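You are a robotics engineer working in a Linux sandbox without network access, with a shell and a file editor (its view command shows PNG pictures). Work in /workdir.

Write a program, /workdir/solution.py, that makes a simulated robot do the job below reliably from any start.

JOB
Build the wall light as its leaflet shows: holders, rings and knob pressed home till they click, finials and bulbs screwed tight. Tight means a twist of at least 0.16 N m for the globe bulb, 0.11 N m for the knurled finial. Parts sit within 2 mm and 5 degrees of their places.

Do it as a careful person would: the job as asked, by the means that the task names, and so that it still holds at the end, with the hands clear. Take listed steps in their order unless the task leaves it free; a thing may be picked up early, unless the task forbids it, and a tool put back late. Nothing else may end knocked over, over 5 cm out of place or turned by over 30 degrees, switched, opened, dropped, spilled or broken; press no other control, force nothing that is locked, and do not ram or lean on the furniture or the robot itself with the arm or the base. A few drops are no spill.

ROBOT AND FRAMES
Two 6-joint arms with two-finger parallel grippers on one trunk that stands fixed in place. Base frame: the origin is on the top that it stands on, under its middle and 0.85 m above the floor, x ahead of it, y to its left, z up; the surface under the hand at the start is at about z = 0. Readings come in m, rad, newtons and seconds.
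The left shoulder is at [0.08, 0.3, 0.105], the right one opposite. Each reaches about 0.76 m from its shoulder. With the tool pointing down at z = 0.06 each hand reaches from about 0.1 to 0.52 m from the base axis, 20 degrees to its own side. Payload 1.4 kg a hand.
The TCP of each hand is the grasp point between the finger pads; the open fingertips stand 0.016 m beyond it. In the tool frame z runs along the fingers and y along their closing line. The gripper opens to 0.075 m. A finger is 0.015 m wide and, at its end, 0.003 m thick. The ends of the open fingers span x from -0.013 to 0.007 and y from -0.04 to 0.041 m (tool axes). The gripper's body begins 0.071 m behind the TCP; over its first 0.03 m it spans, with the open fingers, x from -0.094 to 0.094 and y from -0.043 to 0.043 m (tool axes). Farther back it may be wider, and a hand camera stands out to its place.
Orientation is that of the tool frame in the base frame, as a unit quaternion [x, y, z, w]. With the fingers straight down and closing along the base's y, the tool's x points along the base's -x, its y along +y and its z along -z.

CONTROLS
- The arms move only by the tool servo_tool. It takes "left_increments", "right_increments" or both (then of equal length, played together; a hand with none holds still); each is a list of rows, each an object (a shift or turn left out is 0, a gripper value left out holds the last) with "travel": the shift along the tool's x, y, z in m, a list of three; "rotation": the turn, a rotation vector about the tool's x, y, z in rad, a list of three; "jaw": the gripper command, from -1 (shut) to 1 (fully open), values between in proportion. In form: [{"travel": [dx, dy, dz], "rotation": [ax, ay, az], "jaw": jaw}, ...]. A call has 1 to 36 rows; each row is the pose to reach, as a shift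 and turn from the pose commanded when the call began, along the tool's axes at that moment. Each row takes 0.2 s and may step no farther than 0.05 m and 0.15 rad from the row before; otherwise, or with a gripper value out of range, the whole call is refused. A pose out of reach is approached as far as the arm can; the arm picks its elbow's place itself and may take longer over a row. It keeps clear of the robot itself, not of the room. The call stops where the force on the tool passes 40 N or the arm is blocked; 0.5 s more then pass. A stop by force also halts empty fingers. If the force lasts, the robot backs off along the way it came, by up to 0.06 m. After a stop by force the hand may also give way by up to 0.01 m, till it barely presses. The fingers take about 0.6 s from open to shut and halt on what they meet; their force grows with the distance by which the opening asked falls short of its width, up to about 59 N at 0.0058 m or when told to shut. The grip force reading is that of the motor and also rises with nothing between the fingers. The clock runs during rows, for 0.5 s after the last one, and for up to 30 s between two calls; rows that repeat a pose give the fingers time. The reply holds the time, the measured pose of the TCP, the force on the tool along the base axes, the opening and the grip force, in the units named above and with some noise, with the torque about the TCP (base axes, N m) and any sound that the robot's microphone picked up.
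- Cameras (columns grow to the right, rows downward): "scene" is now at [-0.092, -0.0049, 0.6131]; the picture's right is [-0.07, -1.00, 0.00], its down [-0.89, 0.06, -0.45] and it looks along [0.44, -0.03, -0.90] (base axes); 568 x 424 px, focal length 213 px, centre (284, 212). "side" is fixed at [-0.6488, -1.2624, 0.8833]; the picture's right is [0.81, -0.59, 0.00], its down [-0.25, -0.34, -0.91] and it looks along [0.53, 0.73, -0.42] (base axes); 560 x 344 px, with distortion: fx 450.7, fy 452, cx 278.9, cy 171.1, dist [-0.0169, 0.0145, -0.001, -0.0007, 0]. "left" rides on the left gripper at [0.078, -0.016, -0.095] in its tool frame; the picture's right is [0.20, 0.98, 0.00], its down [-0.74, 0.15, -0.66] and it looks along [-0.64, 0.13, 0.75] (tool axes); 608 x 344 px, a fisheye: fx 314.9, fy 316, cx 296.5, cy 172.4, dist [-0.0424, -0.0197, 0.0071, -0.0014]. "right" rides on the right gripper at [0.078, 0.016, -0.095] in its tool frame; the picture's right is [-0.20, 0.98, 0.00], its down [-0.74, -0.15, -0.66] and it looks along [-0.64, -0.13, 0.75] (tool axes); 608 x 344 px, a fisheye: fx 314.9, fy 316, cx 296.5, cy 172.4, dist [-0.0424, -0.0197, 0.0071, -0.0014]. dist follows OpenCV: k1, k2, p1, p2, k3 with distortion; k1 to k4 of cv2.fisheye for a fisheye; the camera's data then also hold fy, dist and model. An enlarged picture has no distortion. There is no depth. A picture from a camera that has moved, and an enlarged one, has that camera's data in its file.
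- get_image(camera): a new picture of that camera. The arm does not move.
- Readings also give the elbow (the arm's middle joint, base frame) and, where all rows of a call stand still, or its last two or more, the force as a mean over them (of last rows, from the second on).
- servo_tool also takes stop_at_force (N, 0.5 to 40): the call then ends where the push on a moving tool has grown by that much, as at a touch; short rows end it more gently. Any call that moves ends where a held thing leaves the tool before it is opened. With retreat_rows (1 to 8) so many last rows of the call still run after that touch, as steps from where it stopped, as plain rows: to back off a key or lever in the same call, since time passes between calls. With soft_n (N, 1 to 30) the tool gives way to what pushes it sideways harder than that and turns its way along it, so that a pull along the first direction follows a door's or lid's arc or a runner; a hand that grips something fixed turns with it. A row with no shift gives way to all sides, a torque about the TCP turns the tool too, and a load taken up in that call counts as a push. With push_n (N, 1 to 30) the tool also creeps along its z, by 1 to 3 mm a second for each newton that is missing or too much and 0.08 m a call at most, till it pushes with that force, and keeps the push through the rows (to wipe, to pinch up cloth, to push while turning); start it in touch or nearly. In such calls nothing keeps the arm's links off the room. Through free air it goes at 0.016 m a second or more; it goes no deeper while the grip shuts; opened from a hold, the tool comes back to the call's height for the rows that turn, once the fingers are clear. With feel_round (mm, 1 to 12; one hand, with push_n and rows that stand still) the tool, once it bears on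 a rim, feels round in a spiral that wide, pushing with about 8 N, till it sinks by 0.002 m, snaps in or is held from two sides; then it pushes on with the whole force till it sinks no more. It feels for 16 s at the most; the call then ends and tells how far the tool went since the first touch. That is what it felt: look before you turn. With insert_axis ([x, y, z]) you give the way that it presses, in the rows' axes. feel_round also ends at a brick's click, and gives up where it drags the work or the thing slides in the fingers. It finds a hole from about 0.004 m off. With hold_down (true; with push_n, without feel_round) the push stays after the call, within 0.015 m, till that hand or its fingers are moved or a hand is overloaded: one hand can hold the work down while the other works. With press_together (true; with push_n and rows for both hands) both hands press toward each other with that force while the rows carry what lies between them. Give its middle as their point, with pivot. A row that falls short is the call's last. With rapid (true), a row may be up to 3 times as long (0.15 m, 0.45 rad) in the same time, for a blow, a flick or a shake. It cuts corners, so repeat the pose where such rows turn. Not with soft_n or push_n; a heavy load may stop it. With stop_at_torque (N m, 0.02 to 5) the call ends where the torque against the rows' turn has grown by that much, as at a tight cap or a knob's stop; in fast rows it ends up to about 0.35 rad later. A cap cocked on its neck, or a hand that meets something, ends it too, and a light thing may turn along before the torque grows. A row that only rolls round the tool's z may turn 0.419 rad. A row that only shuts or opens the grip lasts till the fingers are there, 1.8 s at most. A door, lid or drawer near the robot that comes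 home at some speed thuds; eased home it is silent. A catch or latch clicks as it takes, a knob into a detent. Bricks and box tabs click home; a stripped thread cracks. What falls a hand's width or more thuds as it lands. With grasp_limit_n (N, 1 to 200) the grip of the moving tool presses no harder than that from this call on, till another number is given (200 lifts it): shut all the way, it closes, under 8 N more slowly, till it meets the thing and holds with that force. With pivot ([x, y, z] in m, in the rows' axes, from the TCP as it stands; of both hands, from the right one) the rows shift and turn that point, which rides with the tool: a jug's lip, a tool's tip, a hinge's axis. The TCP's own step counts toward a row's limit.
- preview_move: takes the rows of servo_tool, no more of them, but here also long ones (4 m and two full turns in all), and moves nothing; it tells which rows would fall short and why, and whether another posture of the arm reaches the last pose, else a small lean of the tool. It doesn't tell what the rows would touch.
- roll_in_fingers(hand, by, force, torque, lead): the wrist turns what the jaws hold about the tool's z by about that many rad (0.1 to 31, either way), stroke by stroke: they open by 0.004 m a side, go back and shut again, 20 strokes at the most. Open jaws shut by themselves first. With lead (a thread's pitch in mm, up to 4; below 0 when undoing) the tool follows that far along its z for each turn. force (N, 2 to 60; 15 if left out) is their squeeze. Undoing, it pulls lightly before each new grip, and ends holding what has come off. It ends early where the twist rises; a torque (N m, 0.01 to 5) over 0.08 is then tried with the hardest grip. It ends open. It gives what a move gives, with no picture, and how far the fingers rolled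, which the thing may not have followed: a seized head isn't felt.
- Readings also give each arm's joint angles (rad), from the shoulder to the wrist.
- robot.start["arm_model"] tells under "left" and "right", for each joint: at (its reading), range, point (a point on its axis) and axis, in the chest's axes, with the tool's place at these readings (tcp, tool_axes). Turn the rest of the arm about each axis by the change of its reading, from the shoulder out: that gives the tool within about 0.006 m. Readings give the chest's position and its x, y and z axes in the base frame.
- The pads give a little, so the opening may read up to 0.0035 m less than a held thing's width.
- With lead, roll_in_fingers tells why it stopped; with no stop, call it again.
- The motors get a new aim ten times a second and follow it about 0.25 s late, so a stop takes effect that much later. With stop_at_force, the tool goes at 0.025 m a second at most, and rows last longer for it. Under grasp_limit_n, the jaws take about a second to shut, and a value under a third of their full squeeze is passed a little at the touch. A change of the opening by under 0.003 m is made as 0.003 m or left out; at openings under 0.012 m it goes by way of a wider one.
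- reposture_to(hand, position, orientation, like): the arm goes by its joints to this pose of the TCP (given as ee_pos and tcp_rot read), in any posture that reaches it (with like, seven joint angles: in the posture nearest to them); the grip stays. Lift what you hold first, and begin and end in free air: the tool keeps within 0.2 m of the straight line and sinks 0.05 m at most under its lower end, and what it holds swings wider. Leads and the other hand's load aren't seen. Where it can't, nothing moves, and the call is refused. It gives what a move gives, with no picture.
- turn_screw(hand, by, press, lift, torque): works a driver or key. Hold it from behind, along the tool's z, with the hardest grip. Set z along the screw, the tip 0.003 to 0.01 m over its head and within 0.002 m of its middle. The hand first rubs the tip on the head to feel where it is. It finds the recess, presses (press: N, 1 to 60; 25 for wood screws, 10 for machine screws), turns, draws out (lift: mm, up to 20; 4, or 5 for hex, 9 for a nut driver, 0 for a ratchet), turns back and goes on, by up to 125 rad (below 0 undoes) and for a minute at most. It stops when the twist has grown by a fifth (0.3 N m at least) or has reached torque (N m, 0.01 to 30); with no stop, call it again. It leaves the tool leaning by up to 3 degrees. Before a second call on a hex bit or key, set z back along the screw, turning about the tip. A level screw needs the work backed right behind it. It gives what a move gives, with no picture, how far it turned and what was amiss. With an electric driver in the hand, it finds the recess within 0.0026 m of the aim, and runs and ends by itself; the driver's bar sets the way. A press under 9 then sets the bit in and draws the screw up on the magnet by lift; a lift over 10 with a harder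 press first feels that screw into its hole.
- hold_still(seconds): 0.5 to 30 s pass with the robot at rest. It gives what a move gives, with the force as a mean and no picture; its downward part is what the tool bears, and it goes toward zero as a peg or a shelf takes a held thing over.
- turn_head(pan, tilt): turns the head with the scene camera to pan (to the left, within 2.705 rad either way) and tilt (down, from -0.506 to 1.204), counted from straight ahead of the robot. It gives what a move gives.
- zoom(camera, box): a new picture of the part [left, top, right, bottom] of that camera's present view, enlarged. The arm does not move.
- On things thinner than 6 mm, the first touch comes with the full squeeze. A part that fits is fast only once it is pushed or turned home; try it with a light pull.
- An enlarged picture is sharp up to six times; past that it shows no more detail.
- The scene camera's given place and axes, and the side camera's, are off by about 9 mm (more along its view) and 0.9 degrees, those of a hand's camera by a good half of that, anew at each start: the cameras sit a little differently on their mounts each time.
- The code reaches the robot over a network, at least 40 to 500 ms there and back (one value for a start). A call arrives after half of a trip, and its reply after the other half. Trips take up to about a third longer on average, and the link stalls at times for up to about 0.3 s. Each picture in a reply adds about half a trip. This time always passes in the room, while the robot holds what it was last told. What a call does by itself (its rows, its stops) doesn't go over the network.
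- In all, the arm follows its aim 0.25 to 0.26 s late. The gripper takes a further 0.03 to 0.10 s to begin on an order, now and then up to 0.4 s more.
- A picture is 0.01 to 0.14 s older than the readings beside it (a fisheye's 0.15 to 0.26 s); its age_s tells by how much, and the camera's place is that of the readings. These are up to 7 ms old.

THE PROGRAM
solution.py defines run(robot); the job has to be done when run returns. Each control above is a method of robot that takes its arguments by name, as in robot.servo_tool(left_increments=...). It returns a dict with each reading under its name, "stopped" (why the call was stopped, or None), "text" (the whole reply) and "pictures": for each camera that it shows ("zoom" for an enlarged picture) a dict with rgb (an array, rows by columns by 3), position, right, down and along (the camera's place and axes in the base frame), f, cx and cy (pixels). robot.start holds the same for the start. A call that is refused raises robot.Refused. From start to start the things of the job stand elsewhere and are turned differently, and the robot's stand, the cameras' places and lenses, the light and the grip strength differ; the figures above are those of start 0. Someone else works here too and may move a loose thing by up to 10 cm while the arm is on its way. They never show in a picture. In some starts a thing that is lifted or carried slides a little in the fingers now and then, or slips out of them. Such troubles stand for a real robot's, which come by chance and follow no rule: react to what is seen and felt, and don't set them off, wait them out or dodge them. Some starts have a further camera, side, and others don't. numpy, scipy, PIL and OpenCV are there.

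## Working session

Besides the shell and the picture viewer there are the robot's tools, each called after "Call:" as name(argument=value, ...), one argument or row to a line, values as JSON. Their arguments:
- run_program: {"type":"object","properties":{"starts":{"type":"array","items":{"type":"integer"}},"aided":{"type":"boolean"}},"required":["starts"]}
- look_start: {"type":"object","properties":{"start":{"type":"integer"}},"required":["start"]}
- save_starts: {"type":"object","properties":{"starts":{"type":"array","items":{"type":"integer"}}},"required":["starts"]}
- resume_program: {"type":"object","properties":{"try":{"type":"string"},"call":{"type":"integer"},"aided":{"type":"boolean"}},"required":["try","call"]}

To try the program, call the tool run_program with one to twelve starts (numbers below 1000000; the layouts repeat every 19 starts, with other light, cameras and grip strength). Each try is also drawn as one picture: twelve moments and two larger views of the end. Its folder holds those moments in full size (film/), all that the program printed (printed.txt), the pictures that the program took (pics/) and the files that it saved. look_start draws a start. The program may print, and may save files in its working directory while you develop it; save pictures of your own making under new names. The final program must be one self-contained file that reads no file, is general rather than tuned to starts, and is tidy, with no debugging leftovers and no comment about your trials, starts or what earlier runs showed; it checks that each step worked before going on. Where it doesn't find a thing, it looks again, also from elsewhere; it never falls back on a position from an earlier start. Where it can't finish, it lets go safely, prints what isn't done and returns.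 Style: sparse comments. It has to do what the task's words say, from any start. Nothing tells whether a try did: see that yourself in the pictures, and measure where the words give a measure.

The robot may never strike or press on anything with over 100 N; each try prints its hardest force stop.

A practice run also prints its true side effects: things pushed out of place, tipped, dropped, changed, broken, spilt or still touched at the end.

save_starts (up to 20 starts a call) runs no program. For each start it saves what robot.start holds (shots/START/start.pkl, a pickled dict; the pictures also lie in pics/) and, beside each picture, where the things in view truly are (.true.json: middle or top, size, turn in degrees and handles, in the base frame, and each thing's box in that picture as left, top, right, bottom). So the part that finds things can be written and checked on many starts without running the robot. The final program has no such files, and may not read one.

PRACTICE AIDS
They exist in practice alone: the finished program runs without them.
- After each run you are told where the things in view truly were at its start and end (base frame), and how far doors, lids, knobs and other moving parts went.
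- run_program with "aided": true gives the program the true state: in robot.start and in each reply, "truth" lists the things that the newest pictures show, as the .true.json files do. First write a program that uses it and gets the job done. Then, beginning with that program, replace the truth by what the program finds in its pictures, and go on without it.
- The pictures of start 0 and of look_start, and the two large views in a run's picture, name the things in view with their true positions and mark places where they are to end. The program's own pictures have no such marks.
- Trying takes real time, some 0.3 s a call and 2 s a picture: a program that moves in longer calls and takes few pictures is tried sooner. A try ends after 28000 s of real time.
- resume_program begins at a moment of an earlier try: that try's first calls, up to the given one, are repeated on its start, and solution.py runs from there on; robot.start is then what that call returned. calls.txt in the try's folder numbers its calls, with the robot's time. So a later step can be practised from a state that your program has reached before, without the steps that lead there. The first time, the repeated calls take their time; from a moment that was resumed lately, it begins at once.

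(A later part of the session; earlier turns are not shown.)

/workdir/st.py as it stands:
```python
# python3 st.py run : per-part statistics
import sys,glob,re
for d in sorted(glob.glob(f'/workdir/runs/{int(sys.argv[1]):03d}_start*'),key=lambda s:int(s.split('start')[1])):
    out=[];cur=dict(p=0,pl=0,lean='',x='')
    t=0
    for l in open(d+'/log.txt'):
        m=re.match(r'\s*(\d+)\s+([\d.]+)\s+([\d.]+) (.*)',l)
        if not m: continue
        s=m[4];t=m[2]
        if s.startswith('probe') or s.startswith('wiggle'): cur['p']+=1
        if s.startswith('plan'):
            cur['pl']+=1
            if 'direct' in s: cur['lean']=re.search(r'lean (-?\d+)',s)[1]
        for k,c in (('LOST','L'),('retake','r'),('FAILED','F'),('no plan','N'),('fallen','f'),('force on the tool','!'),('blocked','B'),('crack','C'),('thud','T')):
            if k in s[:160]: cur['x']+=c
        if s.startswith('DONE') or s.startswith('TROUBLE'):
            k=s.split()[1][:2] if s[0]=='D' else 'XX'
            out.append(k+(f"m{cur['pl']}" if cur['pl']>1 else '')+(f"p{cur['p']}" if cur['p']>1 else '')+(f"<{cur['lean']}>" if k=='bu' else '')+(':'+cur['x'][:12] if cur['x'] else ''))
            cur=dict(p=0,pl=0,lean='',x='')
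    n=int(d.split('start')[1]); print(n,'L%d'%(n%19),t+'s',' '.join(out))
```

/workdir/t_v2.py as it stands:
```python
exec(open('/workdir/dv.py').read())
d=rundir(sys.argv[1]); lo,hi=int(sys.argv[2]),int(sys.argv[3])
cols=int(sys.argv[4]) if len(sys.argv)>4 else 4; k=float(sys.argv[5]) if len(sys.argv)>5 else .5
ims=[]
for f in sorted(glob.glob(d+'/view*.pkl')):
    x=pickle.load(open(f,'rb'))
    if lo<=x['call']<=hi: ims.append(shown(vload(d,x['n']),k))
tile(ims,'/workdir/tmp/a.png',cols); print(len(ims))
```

Call:
run_program(
  starts=[46,47,106,97,38,39,41,42,89,91,94,109],
)

```text
start 46: the program ran to its end; ended at 2647 s after 1094 calls; force stops 0; side effects: none; picture: runs/044_start46/film.png
truly, at the start (base frame, m): light backboard middle [0.266, 0.301, 0.027], turned 123.0 degrees; rosette middle [0.305, 0.505, 0.011], turned -90.0 degrees; amber shade middle [0.238, 0.076, 0.012], turned -90.0 degrees; rosette middle [0.305, 0.583, 0.011], turned -90.0 degrees; amber shade middle [0.238, -0.012, 0.012], turned -90.0 degrees; rosette middle [0.272, 0.66, 0.011], turned 154.0 degrees; amber shade middle [0.238, -0.1, 0.012], turned -90.0 degrees; cover plate middle [0.408, 0.59, 0.013], turned -90.0 degrees; lamp holder middle [0.088, 0.456, 0.013], turned 165.0 degrees; shade ring middle [0.318, 0.076, 0.013], turned -90.0 degrees; globe bulb middle [0.396, 0.076, 0.042], turned -90.0 degrees; lamp holder middle [0.225, 0.542, 0.018], turned -171.0 degrees; shade ring middle [0.329, -0.032, 0.013], turned -6.0 degrees; globe bulb middle [0.396, -0.008, 0.042], turned -90.0 degrees; lamp holder middle [0.059, 0.606, 0.013], turned 114.0 degrees; shade ring middle [0.318, -0.084, 0.013], turned -90.0 degrees
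truly, at the end (base frame, m): light backboard middle [0.266, 0.302, 0.027], turned 123.0 degrees; rosette middle [0.3, 0.227, 0.05], turned -146.0 degrees; amber shade middle [0.255, 0.296, 0.063], turned -65.0 degrees; rosette middle [0.211, 0.362, 0.05], turned 169.0 degrees; amber shade middle [0.301, 0.227, 0.063], turned -45.0 degrees; rosette middle [0.255, 0.294, 0.05], turned 53.0 degrees; amber shade middle [0.211, 0.361, 0.063], turned -26.0 degrees; cover plate middle [0.256, 0.294, 0.036], turned 123.0 degrees; lamp holder middle [0.256, 0.294, 0.048], turned 79.0 degrees; shade ring middle [0.255, 0.294, 0.067], turned 33.0 degrees; globe bulb middle [0.299, 0.227, 0.092], turned -67.0 degrees; lamp holder middle [0.212, 0.361, 0.048], turned -134.0 degrees; shade ring middle [0.299, 0.227, 0.067], turned 101.0 degrees; globe bulb middle [0.255, 0.294, 0.092], turned -36.0 degrees; lamp holder middle [0.299, 0.227, 0.048], turned 92.0 degrees; shade ring middle [0.212, 0.361, 0.067], turned 78.0 degrees
left: []

start 47: the program ran to its end; ended at 2171 s after 969 calls; force stops 0; side effects: none; picture: runs/044_start47/film.png
truly, at the start (base frame, m): light backboard middle [0.309, 0.199, 0.027], turned 12.0 degrees; rosette middle [0.305, 0.405, 0.011], turned -90.0 degrees; amber shade middle [0.238, -0.024, 0.012], turned -90.0 degrees; rosette middle [0.296, 0.48, 0.011], turned 35.0 degrees; amber shade middle [0.238, -0.112, 0.012], turned -90.0 degrees; rosette middle [0.305, 0.561, 0.011], turned -90.0 degrees; amber shade middle [0.238, -0.2, 0.012], turned -90.0 degrees; cover plate middle [0.408, 0.49, 0.013], turned -90.0 degrees; lamp holder middle [0.218, 0.498, 0.017], turned -11.0 degrees; shade ring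 middle [0.302, 0.0, 0.013], turned 112.0 degrees; globe bulb middle [0.452, 0.115, 0.02], turned -104.0 degrees; lamp holder middle [0.082, 0.476, 0.013], turned 117.0 degrees; shade ring middle [0.331, -0.126, 0.013], turned 44.0 degrees; globe bulb middle [0.396, -0.108, 0.042], turned -90.0 degrees; lamp holder middle [0.143, 0.552, 0.013], turned 112.0 degrees; shade ring middle [0.318, -0.184, 0.013], turned -90.0 degrees
truly, at the end (base frame, m): light backboard middle [0.307, 0.201, 0.027], turned 13.0 degrees; rosette middle [0.382, 0.232, 0.05], turned -122.0 degrees; amber shade middle [0.227, 0.195, 0.063], turned -45.0 degrees; rosette middle [0.226, 0.196, 0.05], turned 20.0 degrees; amber shade middle [0.304, 0.214, 0.063], turned 26.0 degrees; rosette middle [0.304, 0.213, 0.05], turned -123.0 degrees; amber shade middle [0.304, 0.616, 0.016], turned -17.0 degrees; cover plate middle [0.304, 0.213, 0.036], turned -167.0 degrees; lamp holder middle [0.227, 0.196, 0.048], turned -117.0 degrees; shade ring middle [0.227, 0.196, 0.067], turned 136.0 degrees; globe bulb middle [0.452, 0.115, 0.02], turned -104.0 degrees; lamp holder middle [0.382, 0.231, 0.048], turned -91.0 degrees; shade ring middle [0.305, 0.214, 0.067], turned 28.0 degrees; globe bulb middle [0.396, -0.108, 0.042], turned -90.0 degrees; lamp holder middle [0.305, 0.214, 0.048], turned -103.0 degrees; shade ring middle [0.382, 0.231, 0.064], turned -61.0 degrees
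the ring will not go home
left: ['1 x ring', '3 x bulb', '1 x knob']

start 106: the program ran to its end; ended at 2079 s after 914 calls; force stops 0; side effects: none; picture: runs/044_start106/film.png
truly, at the start (base frame, m): light backboard middle [0.283, 0.189, 0.027], turned 37.0 degrees; rosette middle [0.305, 0.405, 0.011], turned -90.0 degrees; amber shade middle [0.238, -0.024, 0.012], turned -90.0 degrees; rosette middle [0.305, 0.483, 0.011], turned -90.0 degrees; amber shade middle [0.243, -0.125, 0.012], turned -5.0 degrees; rosette middle [0.305, 0.561, 0.011], turned -90.0 degrees; amber shade middle [0.238, -0.2, 0.012], turned -90.0 degrees; cover plate middle [0.408, 0.49, 0.013], turned -90.0 degrees; lamp holder middle [0.106, 0.531, 0.013], turned -166.0 degrees; shade ring middle [0.318, -0.024, 0.013], turned -90.0 degrees; globe bulb middle [0.377, -0.002, 0.028], turned -86.0 degrees; lamp holder middle [0.077, 0.599, 0.013], turned -41.0 degrees; shade ring middle [0.311, -0.118, 0.013], turned 96.0 degrees; globe bulb middle [0.396, -0.108, 0.042], turned -90.0 degrees; lamp holder middle [0.235, 0.518, 0.031], turned -90.0 degrees; shade ring middle [0.318, -0.184, 0.013], turned -90.0 degrees
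truly, at the end (base frame, m): light backboard middle [0.283, 0.189, 0.027], turned 37.0 degrees; rosette middle [0.275, 0.199, 0.05], turned -67.0 degrees; amber shade middle [0.211, 0.15, 0.063], turned -23.0 degrees; rosette middle [0.339, 0.247, 0.05], turned -125.0 degrees; amber shade middle [0.275, 0.199, 0.063], turned -41.0 degrees; rosette middle [0.212, 0.151, 0.05], turned -97.0 degrees; amber shade middle [0.338, 0.248, 0.063], turned -7.0 degrees; cover plate middle [0.275, 0.199, 0.036], turned -142.0 degrees; lamp holder middle [0.275, 0.199, 0.048], turned 165.0 degrees; shade ring middle [0.212, 0.15, 0.067], turned -7.0 degrees; globe bulb middle [0.339, 0.247, 0.092], turned -121.0 degrees; lamp holder middle [0.339, 0.247, 0.048], turned -177.0 degrees; shade ring middle [0.275, 0.199, 0.067], turned 134.0 degrees; globe bulb middle [0.212, 0.15, 0.092], turned -48.0 degrees; lamp holder middle [0.212, 0.15, 0.048], turned 173.0 degrees; shade ring middle [0.339, 0.247, 0.067], turned -53.0 degrees
left: []

start 97: the program ran to its end; ended at 2358 s after 1017 calls; force stops 0; side effects: none; picture: runs/044_start97/film.png
truly, at the start (base frame, m): light backboard middle [0.273, 0.103, 0.027], turned -51.0 degrees; rosette middle [0.305, 0.305, 0.011], turned -90.0 degrees; amber shade middle [0.235, -0.122, 0.012], turned -90.0 degrees; rosette middle [0.289, 0.38, 0.011], turned 10.0 degrees; amber shade middle [0.235, -0.21, 0.012], turned -90.0 degrees; rosette middle [0.305, 0.461, 0.011], turned -90.0 degrees; amber shade middle [0.235, -0.298, 0.012], turned -90.0 degrees; cover plate middle [0.408, 0.39, 0.013], turned -90.0 degrees; lamp holder middle [0.228, 0.416, 0.018], turned -167.0 degrees; shade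 ring middle [0.327, -0.098, 0.013], turned 94.0 degrees; globe bulb middle [0.429, -0.147, 0.025], turned -22.0 degrees; lamp holder middle [0.133, 0.402, 0.012], turned -39.0 degrees; shade ring middle [0.3, -0.174, 0.013], turned 8.0 degrees; globe bulb middle [0.424, -0.232, 0.024], turned 0.0 degrees; lamp holder middle [0.144, 0.504, 0.013], turned -127.0 degrees; shade ring middle [0.3, -0.26, 0.013], turned -143.0 degrees
truly, at the end (base frame, m): light backboard middle [0.274, 0.103, 0.027], turned -51.0 degrees; rosette middle [0.233, 0.174, 0.05], turned -127.0 degrees; amber shade middle [0.234, 0.173, 0.063], turned -67.0 degrees; rosette middle [0.335, 0.05, 0.05], turned -56.0 degrees; amber shade middle [0.284, 0.112, 0.063], turned -155.0 degrees; rosette middle [0.284, 0.111, 0.05], turned -157.0 degrees; amber shade middle [0.335, 0.05, 0.063], turned 129.0 degrees; cover plate middle [0.283, 0.112, 0.036], turned 129.0 degrees; lamp holder middle [0.335, 0.05, 0.048], turned -156.0 degrees; shade ring middle [0.233, 0.174, 0.067], turned 102.0 degrees; globe bulb middle [0.335, 0.05, 0.092], turned -113.0 degrees; lamp holder middle [0.233, 0.174, 0.048], turned -121.0 degrees; shade ring middle [0.335, 0.05, 0.067], turned 33.0 degrees; globe bulb middle [0.284, 0.112, 0.092], turned 155.0 degrees; lamp holder middle [0.284, 0.112, 0.048], turned 77.0 degrees; shade ring middle [0.284, 0.112, 0.067], turned -89.0 degrees
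left: []

start 38: the program ran to its end; ended at 2249 s after 1005 calls; force stops 0; side effects: none; picture: runs/044_start38/film.png
truly, at the start (base frame, m): light backboard middle [0.351, -0.002, 0.027], turned -78.0 degrees; rosette middle [0.328, 0.198, 0.011], turned 145.0 degrees; amber shade middle [0.238, -0.224, 0.012], turned -90.0 degrees; rosette middle [0.305, 0.297, 0.011], turned 105.0 degrees; amber shade middle [0.238, -0.312, 0.012], turned -90.0 degrees; rosette middle [0.236, 0.198, 0.011], turned -114.0 degrees; amber shade middle [0.238, -0.4, 0.012], turned -90.0 degrees; cover plate middle [0.408, 0.29, 0.013], turned -90.0 degrees; lamp holder middle [0.09, 0.153, 0.013], turned 66.0 degrees; shade ring middle [0.312, -0.231, 0.013], turned -163.0 degrees; globe bulb middle [0.428, -0.226, 0.024], turned 28.0 degrees; lamp holder middle [0.158, 0.361, 0.013], turned 125.0 degrees; shade ring middle [0.337, -0.3, 0.013], turned -175.0 degrees; globe bulb middle [0.396, -0.308, 0.042], turned -90.0 degrees; lamp holder middle [0.235, 0.318, 0.031], turned -90.0 degrees; shade ring middle [0.323, -0.409, 0.013], turned 26.0 degrees
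truly, at the end (base frame, m): light backboard middle [0.351, -0.001, 0.027], turned -78.0 degrees; rosette middle [0.38, -0.077, 0.05], turned 86.0 degrees; amber shade middle [0.347, 0.08, 0.063], turned -92.0 degrees; rosette middle [0.347, 0.079, 0.05], turned 28.0 degrees; amber shade middle [0.363, 0.002, 0.063], turned 178.0 degrees; rosette middle [0.363, 0.001, 0.05], turned -144.0 degrees; amber shade middle [0.38, -0.077, 0.063], turned -107.0 degrees; cover plate middle [0.363, 0.002, 0.036], turned 103.0 degrees; lamp holder middle [0.363, 0.001, 0.048], turned 92.0 degrees; shade ring middle [0.346, 0.08, 0.067], turned -121.0 degrees; globe bulb middle [0.363, 0.001, 0.092], turned 154.0 degrees; lamp holder middle [0.38, -0.077, 0.048], turned 143.0 degrees; shade ring middle [0.38, -0.077, 0.067], turned -133.0 degrees; globe bulb middle [0.346, 0.08, 0.092], turned -31.0 degrees; lamp holder middle [0.346, 0.08, 0.048], turned -167.0 degrees; shade ring middle [0.363, 0.001, 0.067], turned -22.0 degrees
left: []

start 39: the program ran to its end; ended at 2107 s after 1040 calls; force stops 0; side effects: none; picture: runs/044_start39/film.png
truly, at the start (base frame, m): light backboard middle [0.291, 0.291, 0.027], turned 20.0 degrees; rosette middle [0.305, 0.505, 0.011], turned -90.0 degrees; amber shade middle [0.238, 0.076, 0.012], turned -90.0 degrees; rosette middle [0.305, 0.583, 0.011], turned -90.0 degrees; amber shade middle [0.238, -0.012, 0.012], turned -90.0 degrees; rosette middle [0.293, 0.651, 0.011], turned 57.0 degrees; amber shade middle [0.238, -0.1, 0.012], turned -90.0 degrees; cover plate middle [0.408, 0.59, 0.013], turned -90.0 degrees; lamp holder middle [0.175, 0.675, 0.012], turned -175.0 degrees; shade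 ring middle [0.304, 0.069, 0.013], turned -25.0 degrees; globe bulb middle [0.421, 0.088, 0.025], turned 95.0 degrees; lamp holder middle [0.136, 0.461, 0.013], turned -38.0 degrees; shade ring middle [0.318, -0.004, 0.013], turned -90.0 degrees; globe bulb middle [0.418, -0.012, 0.03], turned 14.0 degrees; lamp holder middle [0.06, 0.608, 0.013], turned -165.0 degrees; shade ring middle [0.313, -0.106, 0.013], turned 127.0 degrees
truly, at the end (base frame, m): light backboard middle [0.291, 0.292, 0.027], turned 20.0 degrees; rosette middle [0.212, 0.276, 0.05], turned -130.0 degrees; amber shade middle [0.286, 0.304, 0.063], turned -41.0 degrees; rosette middle [0.287, 0.303, 0.05], turned -130.0 degrees; amber shade middle [0.212, 0.276, 0.063], turned -40.0 degrees; rosette middle [0.362, 0.331, 0.05], turned -40.0 degrees; amber shade middle [0.361, 0.332, 0.063], turned 4.0 degrees; cover plate middle [0.288, 0.303, 0.036], turned -160.0 degrees; lamp holder middle [0.287, 0.304, 0.048], turned 124.0 degrees; shade ring middle [0.287, 0.304, 0.067], turned 24.0 degrees; globe bulb middle [0.212, 0.276, 0.092], turned -148.0 degrees; lamp holder middle [0.212, 0.276, 0.048], turned 148.0 degrees; shade ring middle [0.212, 0.276, 0.067], turned -55.0 degrees; globe bulb middle [0.361, 0.332, 0.092], turned 179.0 degrees; lamp holder middle [0.361, 0.332, 0.048], turned -175.0 degrees; shade ring middle [0.361, 0.332, 0.067], turned -138.0 degrees
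left: []

start 41: the program ran to its end; ended at 2097 s after 1006 calls; force stops 0; side effects: none; picture: runs/044_start41/film.png
truly, at the start (base frame, m): light backboard middle [0.278, 0.305, 0.027], turned 25.0 degrees; rosette middle [0.238, 0.616, 0.011], turned -106.0 degrees; amber shade middle [0.238, 0.076, 0.012], turned -90.0 degrees; rosette middle [0.305, 0.583, 0.011], turned -90.0 degrees; amber shade middle [0.238, -0.012, 0.012], turned -90.0 degrees; rosette middle [0.305, 0.661, 0.011], turned -90.0 degrees; amber shade middle [0.238, -0.1, 0.012], turned -90.0 degrees; cover plate middle [0.408, 0.59, 0.013], turned -90.0 degrees; lamp holder middle [0.105, 0.454, 0.012], turned 166.0 degrees; shade ring middle [0.318, 0.076, 0.013], turned -90.0 degrees; globe bulb middle [0.397, 0.102, 0.03], turned 79.0 degrees; lamp holder middle [0.234, 0.49, 0.017], turned -49.0 degrees; shade ring middle [0.329, -0.028, 0.013], turned 74.0 degrees; globe bulb middle [0.396, -0.008, 0.042], turned -90.0 degrees; lamp holder middle [0.118, 0.5, 0.012], turned 39.0 degrees; shade ring middle [0.34, 0.027, 0.013], turned 88.0 degrees
truly, at the end (base frame, m): light backboard middle [0.278, 0.307, 0.027], turned 25.0 degrees; rosette middle [0.272, 0.318, 0.05], turned -141.0 degrees; amber shade middle [0.273, 0.319, 0.063], turned -35.0 degrees; rosette middle [0.2, 0.285, 0.05], turned -124.0 degrees; amber shade middle [0.199, 0.285, 0.063], turned -36.0 degrees; rosette middle [0.345, 0.353, 0.05], turned -80.0 degrees; amber shade middle [0.345, 0.352, 0.063], turned 11.0 degrees; cover plate middle [0.272, 0.319, 0.036], turned -155.0 degrees; lamp holder middle [0.345, 0.352, 0.048], turned -69.0 degrees; shade ring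 middle [0.2, 0.285, 0.067], turned -6.0 degrees; globe bulb middle [0.272, 0.319, 0.092], turned 173.0 degrees; lamp holder middle [0.272, 0.319, 0.048], turned -175.0 degrees; shade ring middle [0.272, 0.319, 0.067], turned -172.0 degrees; globe bulb middle [0.2, 0.285, 0.092], turned -61.0 degrees; lamp holder middle [0.2, 0.285, 0.048], turned -105.0 degrees; shade ring middle [0.345, 0.352, 0.067], turned 129.0 degrees
left: []

start 42: the program ran to its end; ended at 2218 s after 1028 calls; force stops 0; side effects: none; picture: runs/044_start42/film.png
truly, at the start (base frame, m): light backboard middle [0.294, 0.285, 0.027], turned 158.0 degrees; rosette middle [0.305, 0.505, 0.011], turned -90.0 degrees; amber shade middle [0.238, 0.076, 0.012], turned -90.0 degrees; rosette middle [0.305, 0.583, 0.011], turned -90.0 degrees; amber shade middle [0.238, -0.012, 0.012], turned -90.0 degrees; rosette middle [0.305, 0.661, 0.011], turned -90.0 degrees; amber shade middle [0.238, -0.1, 0.012], turned -90.0 degrees; cover plate middle [0.408, 0.59, 0.013], turned -90.0 degrees; lamp holder middle [0.114, 0.481, 0.013], turned -175.0 degrees; shade ring middle [0.318, 0.076, 0.013], turned -90.0 degrees; globe bulb middle [0.365, 0.111, 0.024], turned -166.0 degrees; lamp holder middle [0.18, 0.448, 0.013], turned -75.0 degrees; shade ring middle [0.324, 0.01, 0.013], turned -96.0 degrees; globe bulb middle [0.354, 0.049, 0.024], turned 160.0 degrees; lamp holder middle [0.095, 0.599, 0.013], turned -38.0 degrees; shade ring middle [0.309, -0.093, 0.013], turned -135.0 degrees
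truly, at the end (base frame, m): light backboard middle [0.295, 0.285, 0.027], turned 158.0 degrees; rosette middle [0.363, 0.243, 0.05], turned -156.0 degrees; amber shade middle [0.289, 0.272, 0.063], turned -38.0 degrees; rosette middle [0.29, 0.273, 0.05], turned -142.0 degrees; amber shade middle [0.364, 0.243, 0.063], turned -37.0 degrees; rosette middle [0.215, 0.304, 0.05], turned -141.0 degrees; amber shade middle [0.215, 0.303, 0.063], turned 7.0 degrees; cover plate middle [0.289, 0.273, 0.036], turned 158.0 degrees; lamp holder middle [0.29, 0.273, 0.048], turned 163.0 degrees; shade ring middle [0.216, 0.303, 0.067], turned -38.0 degrees; globe bulb middle [0.29, 0.273, 0.092], turned -169.0 degrees; lamp holder middle [0.216, 0.303, 0.048], turned -128.0 degrees; shade ring middle [0.364, 0.243, 0.067], turned 16.0 degrees; globe bulb middle [0.364, 0.243, 0.092], turned -101.0 degrees; lamp holder middle [0.364, 0.243, 0.048], turned 143.0 degrees; shade ring middle [0.29, 0.273, 0.067], turned -172.0 degrees
left: []

start 89: the program ran to its end; ended at 2719 s after 1090 calls; force stops 0; side effects: none; picture: runs/044_start89/film.png
truly, at the start (base frame, m): light backboard middle [0.274, 0.208, 0.027], turned 159.0 degrees; rosette middle [0.305, 0.405, 0.011], turned -90.0 degrees; amber shade middle [0.238, -0.024, 0.012], turned -90.0 degrees; rosette middle [0.305, 0.483, 0.011], turned -90.0 degrees; amber shade middle [0.238, -0.112, 0.012], turned -90.0 degrees; rosette middle [0.235, 0.475, 0.011], turned -160.0 degrees; amber shade middle [0.238, -0.2, 0.012], turned -90.0 degrees; cover plate middle [0.408, 0.49, 0.013], turned -90.0 degrees; lamp holder middle [0.096, 0.455, 0.012], turned 166.0 degrees; shade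 ring middle [0.31, -0.032, 0.013], turned -31.0 degrees; globe bulb middle [0.396, -0.024, 0.042], turned -90.0 degrees; lamp holder middle [0.23, 0.573, 0.018], turned -51.0 degrees; shade ring middle [0.308, -0.091, 0.013], turned -10.0 degrees; globe bulb middle [0.426, -0.112, 0.024], turned 61.0 degrees; lamp holder middle [0.137, 0.55, 0.013], turned -144.0 degrees; shade ring middle [0.318, -0.184, 0.013], turned -90.0 degrees
truly, at the end (base frame, m): light backboard middle [0.274, 0.208, 0.027], turned 159.0 degrees; rosette middle [0.27, 0.195, 0.05], turned -127.0 degrees; amber shade middle [0.345, 0.167, 0.063], turned -52.0 degrees; rosette middle [0.345, 0.168, 0.05], turned -140.0 degrees; amber shade middle [0.27, 0.196, 0.063], turned -51.0 degrees; rosette middle [0.195, 0.224, 0.05], turned 135.0 degrees; amber shade middle [0.195, 0.223, 0.063], turned -6.0 degrees; cover plate middle [0.269, 0.196, 0.036], turned 160.0 degrees; lamp holder middle [0.269, 0.196, 0.048], turned -78.0 degrees; shade ring middle [0.344, 0.167, 0.067], turned 53.0 degrees; globe bulb middle [0.344, 0.167, 0.092], turned -60.0 degrees; lamp holder middle [0.344, 0.167, 0.048], turned 174.0 degrees; shade ring middle [0.269, 0.196, 0.067], turned 141.0 degrees; globe bulb middle [0.269, 0.196, 0.092], turned 146.0 degrees; lamp holder middle [0.195, 0.224, 0.048], turned 66.0 degrees; shade ring middle [0.195, 0.224, 0.067], turned -37.0 degrees
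left: []

start 91: the program ran to its end; ended at 2388 s after 1087 calls; force stops 0; side effects: none; picture: runs/044_start91/film.png
truly, at the start (base frame, m): light backboard middle [0.31, 0.053, 0.027], turned -8.0 degrees; rosette middle [0.28, 0.249, 0.011], turned 179.0 degrees; amber shade middle [0.241, -0.156, 0.012], turned -88.0 degrees; rosette middle [0.241, 0.38, 0.011], turned 59.0 degrees; amber shade middle [0.245, -0.244, 0.012], turned -88.0 degrees; rosette middle [0.322, 0.346, 0.011], turned 104.0 degrees; amber shade middle [0.249, -0.332, 0.012], turned -88.0 degrees; cover plate middle [0.408, 0.34, 0.013], turned -90.0 degrees; lamp holder middle [0.178, 0.205, 0.013], turned -78.0 degrees; shade ring middle [0.33, -0.134, 0.013], turned 32.0 degrees; globe bulb middle [0.399, -0.149, 0.042], turned -88.0 degrees; lamp holder middle [0.235, 0.308, 0.031], turned -90.0 degrees; shade ring middle [0.345, -0.201, 0.013], turned -90.0 degrees; globe bulb middle [0.403, -0.233, 0.042], turned -88.0 degrees; lamp holder middle [0.113, 0.482, 0.012], turned -27.0 degrees; shade ring middle [0.345, -0.322, 0.013], turned 137.0 degrees
truly, at the end (base frame, m): light backboard middle [0.31, 0.053, 0.027], turned -8.0 degrees; rosette middle [0.391, 0.054, 0.05], turned -144.0 degrees; amber shade middle [0.311, 0.065, 0.063], turned -54.0 degrees; rosette middle [0.232, 0.077, 0.05], turned 22.0 degrees; amber shade middle [0.233, 0.077, 0.063], turned -82.0 degrees; rosette middle [0.311, 0.065, 0.05], turned 66.0 degrees; amber shade middle [0.39, 0.054, 0.063], turned 38.0 degrees; cover plate middle [0.311, 0.065, 0.036], turned 172.0 degrees; lamp holder middle [0.312, 0.066, 0.048], turned -129.0 degrees; shade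 ring middle [0.232, 0.077, 0.067], turned -37.0 degrees; globe bulb middle [0.312, 0.066, 0.092], turned -59.0 degrees; lamp holder middle [0.232, 0.077, 0.048], turned -143.0 degrees; shade ring middle [0.391, 0.054, 0.067], turned -9.0 degrees; globe bulb middle [0.232, 0.077, 0.092], turned -44.0 degrees; lamp holder middle [0.391, 0.054, 0.048], turned -116.0 degrees; shade ring middle [0.312, 0.066, 0.067], turned -171.0 degrees
left: []

start 94: the program ran to its end; ended at 2143 s after 1048 calls; force stops 0; side effects: none; picture: runs/044_start94/film.png
truly, at the start (base frame, m): light backboard middle [0.286, 0.313, 0.027], turned -156.0 degrees; rosette middle [0.305, 0.505, 0.011], turned -90.0 degrees; amber shade middle [0.243, 0.1, 0.012], turned -92.0 degrees; rosette middle [0.305, 0.583, 0.011], turned -90.0 degrees; amber shade middle [0.24, 0.012, 0.012], turned -92.0 degrees; rosette middle [0.305, 0.661, 0.011], turned -90.0 degrees; amber shade middle [0.237, -0.076, 0.012], turned -92.0 degrees; cover plate middle [0.408, 0.59, 0.013], turned -90.0 degrees; lamp holder middle [0.166, 0.593, 0.013], turned -95.0 degrees; shade ring middle [0.32, 0.122, 0.013], turned -80.0 degrees; globe bulb middle [0.401, 0.095, 0.042], turned -92.0 degrees; lamp holder middle [0.069, 0.669, 0.013], turned 110.0 degrees; shade ring middle [0.336, 0.039, 0.013], turned 116.0 degrees; globe bulb middle [0.398, 0.011, 0.042], turned -92.0 degrees; lamp holder middle [0.099, 0.53, 0.013], turned 52.0 degrees; shade ring middle [0.306, -0.046, 0.013], turned -156.0 degrees
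truly, at the end (base frame, m): light backboard middle [0.286, 0.314, 0.027], turned -156.0 degrees; rosette middle [0.365, 0.335, 0.05], turned -111.0 degrees; amber shade middle [0.364, 0.334, 0.063], turned -37.0 degrees; rosette middle [0.291, 0.302, 0.05], turned -126.0 degrees; amber shade middle [0.291, 0.302, 0.063], turned -22.0 degrees; rosette middle [0.218, 0.27, 0.05], turned -95.0 degrees; amber shade middle [0.217, 0.27, 0.063], turned -8.0 degrees; cover plate middle [0.292, 0.302, 0.036], turned -156.0 degrees; lamp holder middle [0.365, 0.334, 0.048], turned 109.0 degrees; shade ring middle [0.291, 0.302, 0.067], turned -56.0 degrees; globe bulb middle [0.365, 0.334, 0.092], turned -67.0 degrees; lamp holder middle [0.218, 0.27, 0.048], turned 74.0 degrees; shade ring middle [0.218, 0.269, 0.067], turned -100.0 degrees; globe bulb middle [0.291, 0.302, 0.092], turned -52.0 degrees; lamp holder middle [0.291, 0.302, 0.048], turned 88.0 degrees; shade ring middle [0.365, 0.334, 0.067], turned -97.0 degrees
left: []

start 109: the program ran to its end; ended at 2156 s after 1016 calls; force stops 0; side effects: none; picture: runs/044_start109/film.png
truly, at the start (base frame, m): light backboard middle [0.309, 0.187, 0.027], turned 149.0 degrees; rosette middle [0.292, 0.408, 0.011], turned -168.0 degrees; amber shade middle [0.253, -0.005, 0.012], turned 10.0 degrees; rosette middle [0.317, 0.486, 0.011], turned -63.0 degrees; amber shade middle [0.245, -0.084, 0.012], turned -87.0 degrees; rosette middle [0.305, 0.561, 0.011], turned -90.0 degrees; amber shade middle [0.249, -0.172, 0.012], turned -87.0 degrees; cover plate middle [0.408, 0.49, 0.013], turned -90.0 degrees; lamp holder middle [0.138, 0.474, 0.013], turned 100.0 degrees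; shade ring middle [0.321, 0.007, 0.013], turned -87.0 degrees; globe bulb middle [0.412, 0.037, 0.024], turned 121.0 degrees; lamp holder middle [0.147, 0.547, 0.013], turned 12.0 degrees; shade ring middle [0.317, -0.084, 0.013], turned -14.0 degrees; globe bulb middle [0.403, -0.073, 0.042], turned -87.0 degrees; lamp holder middle [0.15, 0.392, 0.013], turned -55.0 degrees; shade ring middle [0.318, -0.157, 0.013], turned -135.0 degrees
truly, at the end (base frame, m): light backboard middle [0.309, 0.187, 0.027], turned 149.0 degrees; rosette middle [0.234, 0.218, 0.05], turned 134.0 degrees; amber shade middle [0.37, 0.135, 0.063], turned 39.0 degrees; rosette middle [0.303, 0.176, 0.05], turned -134.0 degrees; amber shade middle [0.301, 0.176, 0.063], turned -72.0 degrees; rosette middle [0.371, 0.135, 0.05], turned -165.0 degrees; amber shade middle [0.234, 0.217, 0.063], turned -57.0 degrees; cover plate middle [0.301, 0.176, 0.036], turned 149.0 degrees; lamp holder middle [0.302, 0.176, 0.048], turned -105.0 degrees; shade ring middle [0.371, 0.135, 0.067], turned -73.0 degrees; globe bulb middle [0.233, 0.217, 0.092], turned 92.0 degrees; lamp holder middle [0.371, 0.135, 0.048], turned 122.0 degrees; shade ring middle [0.302, 0.176, 0.067], turned 105.0 degrees; globe bulb middle [0.371, 0.135, 0.092], turned -66.0 degrees; lamp holder middle [0.233, 0.217, 0.048], turned 135.0 degrees; shade ring middle [0.233, 0.217, 0.067], turned -76.0 degrees
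left: []
```

```bash
cd /workdir; python3 st.py 44; grep -n "DONE\|LOST\|heard\|\* " runs/044_start47/log.txt | cut -c1-170
```

```text
38 L0 2248.6s ho hom7 hom7 plp3 fim2 fim2 rop4 rop4 rop4 shp3 shp3 shp3 ri ri ri bu<18> bum2<30> bum2<42> kn
39 L1 2107.0s hom4 hom2 hom2 plp3 fi fim2 rop4 rop4 rop4 shp3 shp3 shp3 ri ri ri bum2<30> bum2<30> bum2<30> knm2
41 L3 2096.7s hom2 hom4 hom3 plp3 fim2 fim2 rop4 rop4 rop5 shp3 shp3 shp3 ri ri ri bu<12> bum2<36> bum2<30> kn
42 L4 2217.7s hom4 hom3 hom3 plp3 fim2 fim3 rop5 rop4 rop4 shp3 shp3 shp3 ri ri ri bup2<54> bum2<30> bum2<30> kn
46 L8 2646.0s hom2 hom4:L hom3p4 plp3 fim3 fim3 rop4 rop4 rop4 shp3 shp3 shp4 ri ri ri bu<12> bu<12> bu<24> knp3
47 L9 2170.6s hom2 hom4 hom2 plp10 fi fim5 rop4 rop4 rop4 shp3 shp3 shm2p3 rip2:Fr ri XXm7p2:Ffffffffffff
89 L13 2717.8s hom2 hom4 hom3 plp3 fim2 fim3 rop4 rop4 rop4 shp3 shp3 shp3 ri ri:Fr ri bu<12> bum2<30> bum2p3<30> kn
91 L15 2387.2s ho hom2 hom3 plp3 fi fim2 rop4 rop4 rop4 shp3 shp4 shp3 ri rip5 ri bu<12> bu<18> bu<30> knm16
94 L18 2143.3s hom3 hom4 hom3 plp3 fip3 fim3 rop4 rop4 rop4 shp3 shp3 shp3 rip2 ri ri bu<12> bu<12> bum2<30> kn
97 L2 2357.4s hom2p4 hom3 hom5:L plp3 fip3 fim3p3 rop4 rop4 rop4 shp3 shp5 shp3 ri ri ri bu<30> bup5<54> bu<-18>:Fr kn:Fr
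106 L11 2078.6s ho hom3 hom2 plp3 fim2 fim2 rop4 rop4 rop4 shp3 shp3 shp4 ri ri ri bu<18> bu<30> bu<48>:Fr kn
109 L14 2156.2s hom4:L hom3 hom2 plp3 fim2 fim4 rop4 rop4 rop4 shp3 shp3 shp3 ri ri ri bu<18> bup2<30> bum2<36> kn
75: 119  236.7  41.8    * servo_tool None ['heard: snap']
85: 126  243.3  42.8 DONE holder (-0.08, 0.013) True
107: 164  313.4  51.1    * servo_tool None ['heard: snap']
114: 169  318.6  51.9 DONE holder (0.0, 0.013) True
131: 205  378.3  55.3    * servo_tool None ['heard: snap']
141: 212  385.2  56.6 DONE holder (0.08, 0.013) True
171: 266  542.7  60.9 DONE plate (0.0, 0.013) True
211: 404  867.4  63.3    * servo_tool stopped in row 3 (left hand): the torque grew by the amount asked; the commanded pose is now the measured one ['stopped in row 3 (le
213: 407  873.3  63.3    * servo_tool stopped in row 9 (left hand): the torque grew by the amount asked; the commanded pose is now the measured one ['stopped in row 9 (le
218: 412  878.9  63.7 DONE finial (-0.04, 0.013) True
257: 510 1152.6  80.5    * servo_tool stopped in row 23 (left hand): the torque grew by the amount asked; the commanded pose is now the measured one ['stopped in row 23 (
259: 513 1157.0  80.5    * servo_tool stopped in row 6 (left hand): the torque grew by the amount asked; the commanded pose is now the measured one ['stopped in row 6 (le
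264: 518 1163.3  80.9 DONE finial (0.04, 0.013) True
280: 541 1214.2  83.5 DONE rosette (-0.08, 0.013) True
296: 564 1267.6  85.7 DONE rosette (0.0, 0.013) True
312: 587 1321.8  87.6 DONE rosette (0.08, 0.013) True
328: 611 1369.8  90.5 DONE shade (-0.08, 0.013) True
343: 634 1422.0  92.8 DONE shade (0.0, 0.013) True
359: 656 1474.0  95.6 DONE shade (0.08, 0.013) True
388: 695 1546.5 103.8    * servo_tool None ['heard: snap']
393: 699 1551.2 104.3 DONE ring (-0.08, 0.013) True
405: 728 1598.1 108.9    * servo_tool None ['heard: snap']
410: 732 1603.2 109.5 DONE ring (0.0, 0.013) True
426: 768 1662.6 115.5    * servo_tool None ['heard: snap']
429: 771 1672.8 115.5    * servo_tool None ['heard: pop']
460: 854 1932.8 239.6    * servo_tool None ['heard: thud, thud']
```

```bash
cd /workdir && sed -n 313,440p runs/044_start47/log.txt | cut -c1-200; python3 t_v2.py 44:47 612 660 4 0.55
```

```text
 587 1321.8  87.6 == checkpoint rosette2 call 587
 587 1321.8  88.5 plan shade left direct cost 0.09 [240.   -23.19  12.19] lean 0 0.06 0.074 0.02 0.074 [228.86 195.93  63.  ] 0.001
 589 1326.5  88.7 refind shade [np.float64(0.79)] [-0.87 -0.28 -1.24] [-0.  0.  1.] True
 593 1331.4  88.7 at part None [-0.32  0.45  0.64] [ 0.6 -0.6  1.5]
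 594 1333.9  88.7 gripped 0.0571 12.6 [-0.54  0.94 -0.23]
 597 1338.8  89.2 held shade 0.52 [  1.94  -0.8   -2.76   8.91 -12.34  -0.04] 0.55 [  1.81  -0.78  -2.29   7.61 -33.03  -0.03]
 599 1340.7  89.7 held shade 0.52 [ 0.08  0.01 -0.05  0.45 -3.58 -0.03] 0.49 [ -0.18   0.03   0.57   4.78 -19.92   0.04]
 600 1340.7  90.0 board 0.64 393 [ 0.13  0.02  0.76 -1.5  -0.71 -5.93]
 603 1345.4  90.0 hover [ 0.31 -0.25 19.73 -2.05  0.83 -0.  ]
 605 1355.9  90.1 wiggle [18.2 12.2] [ 0.29  0.03 13.64] [ 0.3 -0.5  1.2]
 606 1360.7  90.1 wiggle [12.2  4.6] [-0.96  0.26  3.97] [ 3.2 -0.7  1.3]
 607 1365.8  90.1 wiggle [ 4.6 -3. ] [-0.07 -0.15  2.98] [ 1.5 -0.9  5.6]
 609 1367.9  90.1 release 0.07 0.0697
 611 1369.8  90.4 board 0.6 574 [-0.09  0.14  0.29  2.78  1.31  1.44]
 611 1369.8  90.5 place 0.83 102 (array([ 0.21, -0.2 ,  0.53, -0.65,  2.49, -0.  ]), array([ 0.24, -0.19]))
 611 1369.8  90.5 DONE shade (-0.08, 0.013) True
 611 1369.8  90.5 == checkpoint shade0 call 611
 611 1369.8  91.2 plan shade left direct cost 0.12 [ 240.39 -111.64   11.81] lean 0 0.11 0.074 0.01 0.074 [307.12 213.14  63.  ] 0.001
 613 1375.6  91.4 refind shade [np.float64(0.83)] [-2.14  1.08 -2.03] [-0. -0.  1.] True
 618 1382.1  91.4 at part None [ 0.33 -0.26  1.56] [ 1.4 -2.2  0.6]
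 620 1385.2  91.4 gripped 0.0554 9.2 [-0.68  0.07 -1.74]
 623 1391.5  91.9 held shade 0.62 [-0.47  0.04 -2.   -1.1  -7.44  0.01] 0.61 [ -0.31   0.1   -1.69  -0.97 -28.49   0.01]
 624 1391.5  92.3 board 0.68 589 [0.39 0.1  0.09 3.28 2.3  0.76]
 626 1395.4  92.3 hover [-0.16 -0.38 21.05 -2.16 -2.28  0.  ]
 628 1406.5  92.3 wiggle [18.2 12.2] [ 0.6  -0.09 11.64] [0.9 0.1 0.5]
 629 1412.0  92.3 wiggle [12.2  4.6] [0.37 0.23 3.85] [ 1.7 -1.3  0.1]
 630 1418.0  92.4 wiggle [ 4.6 -3. ] [ 0.66 -0.14 -0.54] [ 3.7 -0.3  6. ]
 632 1420.1  92.4 release 0.07 0.0694
 634 1422.0  92.8 board 0.64 714 [-0.32  0.51  0.25  4.33  2.92  0.04]
 634 1422.0  92.8 place 0.8 99 (array([ -0.35,   0.87,   0.3 , -10.02,  -4.51,   0.  ]), array([-0.41,  1.01]))
 634 1422.0  92.8 DONE shade (0.0, 0.013) True
 634 1422.0  92.8 == checkpoint shade1 call 634
 634 1422.0  93.3 plan shade left direct cost 0.55 [ 240.51 -200.17   11.91] lean 18 0.15 0.074 0.08 0.074 [385.61 230.24  63.  ] 0.001
 636 1428.4  94.0 plan shade left direct cost 0.63 [ 240.51 -200.17   11.91] lean 18 0.23 0.074 0.08 0.074 [385.61 230.24  63.  ] 0.001
 638 1430.8  94.1 refind shade [np.float64(0.69)] [-1.56  1.07 -2.82] [ 0. -0.  1.] True
 641 1434.8  94.2 at part None [-0.11  0.21  1.17] [ 2.8 -3.4  2.5]
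 642 1437.1  94.2 gripped 0.0554 10.2 [-0.4   0.33  0.86]
 645 1443.2  94.6 held shade 0.73 [ 1.18 -0.01 -2.24  0.52 -9.99 -0.17] 0.73 [ 1.27 -0.   -2.36  0.86 -9.59 -0.28]
 646 1443.2  95.0 board 0.55 375 [-0.11 -1.05 -0.1  -5.17  0.65  0.22]
 648 1447.1  95.0 hover [-0.23  0.05 20.71  0.96 -1.1  -0.  ]
 650 1457.8  95.0 wiggle [18.2 12.2] [-0.05  0.14 11.72] [-0.9  0.9 -0.4]
 651 1463.6  95.0 wiggle [12.2  4.6] [-0.33  0.31  4.24] [ 0.5 -0.1 -0.9]
 652 1470.1  95.1 wiggle [ 4.6 -3. ] [0.02 0.49 1.46] [ 1.2 -0.3  5.3]
 654 1472.2  95.1 release 0.07 0.0694
 656 1474.0  95.5 board 0.53 346 [ 0.48 -0.25  0.1  -5.72 -0.39  1.89]
 656 1474.0  95.6 place 0.85 90 (array([ 0.3 , -0.35,  0.64,  1.11,  5.34, -0.  ]), array([ 0.37, -0.37]))
 656 1474.0  95.6 DONE shade (0.08, 0.013) True
 656 1474.0  95.6 == checkpoint shade2 call 656
 656 1474.0  99.9 plan ring left direct cost 1.44 [303.23   0.55  13.97] lean 0 0.05 0.050 1.24 0.040 [229.72 195.81  67.  ] 0.001
 658 1482.0 100.2 refind ring [np.float64(0.89)] [-0.86  0.6  -1.94] [ 0. -0.  1.] True
 662 1487.2 100.3 at part None [-0.16  0.27  0.17] [-1.9  2.7  1.3]
 663 1488.8 100.3 gripped 0.0326 30.0 [-0.19  0.11  0.06]
 666 1493.8 100.8 held ring 0.93 [-1.11 -0.07 -0.22  6.74  3.28  0.04] 0.93 [-1.09 -0.07 -0.24  6.65  4.4   0.04]
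 667 1493.8 101.2 board 0.66 413 [ 0.65 -0.11 -0.1  -2.21 -1.15  0.4 ]
 671 1501.0 101.3 probe [-0.42  0.07 17.42] [ 4.01 -2.84 10.08] 14.2 [-0.9 -1.   5.5]
 672 1507.2 101.3 wiggle [7.2 2.2] [ 1.27 -1.39  7.57] [ 1.9 -0.5  3.3]
 674 1509.5 101.3 press 6 [ 1.21 -1.56  6.96] [ 2.4 -2.  14.2] 0.0323
 675 1511.4 101.3 press 12 [ 1.11 -1.71  6.31] [ 1.7 -2.3 19.4] 0.0323
 676 1513.4 101.3 press 18 [ 1.51 -1.68  5.23] [ 0.2 -1.  23.5] 0.0323
 677 1515.7 101.3 press 24 [ 0.03 -0.9   1.99] [ 0.2 -1.5 25.9] 0.0323
 678 1518.1 101.3 press 29 [ 0.3  -1.04  1.25] [ 1.1 -0.4 29.7] 0.0323
 679 1520.8 101.3 press 33 [ 0.33 -0.97  1.08] [ 0.8 -0.5 31.5] 0.0323
 681 1524.1 101.3 release 0.0417 0.0422
 683 1526.0 101.7 board 0.66 526 [-0.8   0.21 -0.22 -0.28  1.56 -2.45]
 683 1526.0 101.8 place 0.37 70 (array([-0.09, -0.22,  7.1 ,  0.69, -1.56, -0.  ]), array([-0.12, -0.23]))
 683 1526.0 101.8 FAILED ring (-0.08, 0.013) False
 683 1526.0 103.2 retake left [229.54 196.16  74.1 ]
 685 1529.3 103.6 board 0.63 542 [-0.11  0.32 -0.62  0.46  2.27  1.41]
 685 1529.3 103.7 place 0.4 74 (array([-0.02, -0.31,  7.98,  3.48, -1.85, -0.  ]), array([-0.05, -0.36]))
 688 1533.8 103.7 at part None [ 0.21 -0.75  0.75] [ 0.8 -0.2  1.7]
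 689 1535.4 103.7 gripped 0.032 26.7 [ 0.16 -0.82  0.82]
 691 1537.9 103.8 press 6 [-0.26 -0.61  7.07] [ 2.9 -1.4 14.1] 0.032
 692 1539.7 103.8 press 12 [-0.14 -0.47  6.5 ] [ 0.6 -0.7 17.4] 0.032
 693 1541.7 103.8 press 18 [-0.99 -0.05  5.23] [ 0.4 -1.3 24.2] 0.032
 694 1544.0 103.8 press 24 [-2.11  0.67  2.42] [-0.6 -1.5 27.5] 0.032
 695 1546.5 103.8    * servo_tool None ['heard: snap']
 695 1546.5 103.8 press 29 [-4.44  2.02 -2.44] [-1.   0.5 26.6] 0.032
 697 1549.3 103.8 release 0.045700000000000005 0.0459
 699 1551.2 104.2 board 0.64 470 [-0.22 -0.29 -0.55 -2.98 -0.77  0.53]
 699 1551.2 104.3 place 0.88 166 (array([-0.58,  0.34,  1.86,  0.98, -1.17, -0.  ]), array([-0.6 ,  0.32]))
 699 1551.2 104.3 DONE ring (-0.08, 0.013) True
 699 1551.2 104.3 == checkpoint ring0 call 699
 699 1551.2 107.5 plan ring left direct cost 2.02 [ 332.74 -125.22   13.8 ] lean 18 0.19 0.050 1.52 0.038 [307.45 213.07  67.  ] 0.001
 701 1558.5 107.8 refind ring [np.float64(1.0)] [-1.59  0.19 -2.75] [ 0. -0.  1.] True
 708 1566.3 107.8 at part None [-0.85  0.72 -0.46] [  6.3 -11.1   1.8]
 714 1573.2 107.9 gripped 0.0323 28.7 [-0.71  1.42 -0.03]
 718 1579.6 108.5 held ring 0.91 [-2.25 -0.04 -1.22 -0.43 -0.99  0.14] 0.91 [-2.26 -0.03 -1.21 -0.43 -1.23  0.14]
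 719 1579.6 108.9 board 0.62 557 [ 0.38 -0.36 -0.24 -1.97  0.44 -0.7 ]
 723 1586.8 108.9 probe [-0.47  0.02 16.48] [-1.11  0.36  2.74] 14.2 [-1.  -0.6  1.4]
 725 1589.7 108.9 press 6 [-0.75 -0.08  1.94] [2.1 0.6 7.2] 0.032
 726 1592.0 108.9 press 12 [-0.72  0.14  1.17] [-2.8  0.3 13.8] 0.032
 727 1594.8 108.9 press 18 [-0.54 -0.34  0.32] [-2.   0.6 17.8] 0.032
 728 1598.1 108.9    * servo_tool None ['heard: snap']
 728 1598.1 108.9 press 24 [-3.63  0.78 -3.85] [ 0.1 -2.2 20.6] 0.032
 730 1601.4 109.0 release 0.0382 0.0381
 732 1603.2 109.4 board 0.57 650 [-0.14  0.16  0.51 -0.32 -0.68 -1.27]
 732 1603.2 109.5 place 0.94 177 (array([ 0.01,  0.03,  0.6 , -1.77, -4.39,  0.  ]), array([-0.06,  0.05]))
 732 1603.2 109.5 DONE ring (0.0, 0.013) True
 732 1603.2 109.5 == checkpoint ring1 call 732
 732 1603.2 111.4 plan ring left direct cost 2.25 [ 319.5  -183.28   14.26] lean 24 0.14 0.050 1.54 0.038 [385.93 229.85  67.  ] 0.001
 734 1609.5 111.7 refind ring [np.float64(0.96)] [-1.24  1.32 -3.92] [ 0. -0.  1.] True
 741 1617.6 111.7 at part None [ 0.99 -1.56  5.18] [-4.6 10.4 -2.6]
 742 1619.5 113.7 plan ring left direct cost 2.55 [ 318.26 -181.97   10.34] lean 24 0.14 0.050 1.54 0.038 [385.93 229.85  67.  ] 0.001
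 744 1623.7 113.9 refind ring [np.float64(0.99)] [-1.21 -1.05  0.18] [ 0.01 -0.    1.  ] True
 751 1631.2 113.9 at part None [ 0.05 -0.83 -0.16] [ 2.3 -4.1  1.1]
 752 1633.0 113.9 gripped 0.0323 27.9 [ 0.14 -0.5  -3.52]
 755 1639.2 114.5 held ring 0.80 [-3.61 -0.11 -4.23  0.34 -9.21 -0.15] 0.81 [-3.54 -0.12 -4.33  0.54 -9.87 -0.24]
 757 1641.2 115.0 held ring 0.77 [ 0.05 -0.02 -0.08  0.23 -0.62 -0.1 ] 0.77 [ 0.05 -0.02 -0.08  0.28 -0.66 -0.12]
 758 1641.2 115.4 board 0.55 415 [-0.33  0.41  0.54 -2.29  2.92 -2.56]
 763 1649.6 115.5 probe [ 0.14 -0.25 16.92] [-0.81  0.35  1.76] 14.2 [-1.1 -1.3  2.2]
 765 1652.7 115.5 press 6 [-0.74 -0.31  1.04] [1.4 0.  7. ] 0.032
 766 1655.1 115.5 press 12 [-0.68 -0.55  0.01] [ 0.6 -1.  14.4] 0.032
 767 1658.6 115.5 press 18 [-1.55 -0.17 -0.75] [-0.5  0.2 16.5] 0.032
 768 1662.6 115.5    * servo_tool None ['heard: snap']
 768 1662.6 115.5 press 24 [-4.91  0.39 -4.91] [ 0.8 -0.7 20.3] 0.032
 770 1670.9 115.5 release 0.0417 0.036
 771 1672.8 115.5    * servo_tool None ['heard: pop']
 772 1672.8 116.0 board 0.42 324 [-0.84  0.18 -0.1  -0.04  2.8  11.08]
 772 1672.8 116.1 place 0.26 48 False
 774 1677.9 116.6 board 0.58 662 [-0.4   1.19  0.2   1.3   1.22  2.55]
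 774 1677.9 116.7 place 0.39 48 (array([ 0.51,  0.71, -7.2 , -3.37,  3.66,  0.  ]), array([0.57, 0.76]))
 774 1677.9 116.7 FAILED ring (0.08, 0.013) True
 776 1679.9 124.0 fallen 0.36 [358. 125.  41.] [-0.5  -0.79  0.35]; 0.36 [351. 130.  43.] [-0.36 -0.86  0.36]; 0.39 [357. 126.  42.] [-0.46 -0.82  0.32];
 787 1700.1 131.6 fallen 0.44 [331. 328.  43.] [-0.3   0.87  0.39]; 0.39 [308. 305.  20.] [-0.88 -0.46  0.12]; 0.44 [331. 328.  43.] [-0.29  0.87  0.39]; 0.36 [325. 329.  40.] [-0.22  0.92  0.32];
 789 1709.3 137.1 fallen 0.43 [257. 308.  42.] [-0.31  0.87  0.38]; 0.44 [257. 307.  42.] [-0.31  0.87  0.38]; 0.35 [239. 278.  36.] [-0.88 -0.46  0.11];
 791 1719.4 144.5 fallen 0.48 [346. 186.  58.] [ 0.69 -0.32  0.65]; 0.49 [404. -23.  12.] [ 0.12 -0.26  0.96]; 0.53 [343. 192.  62.] [ 0.68 -0.19  0.71]; 0.72 [396.  39.  19.] [-0.   -0.75  0.66];
 791 1719.4 149.0 plan ring right  cost 2.92 [395.87  38.75  19.09] lean -30 0.17 0.050 0.30 0.050 [240.   -28.66  13.  ] 0.001
 795 1744.6 149.8 refind ring [np.float64(0.06)] [ 0.34 -7.93  8.16] [-0.   -0.96  0.27] True
9
```

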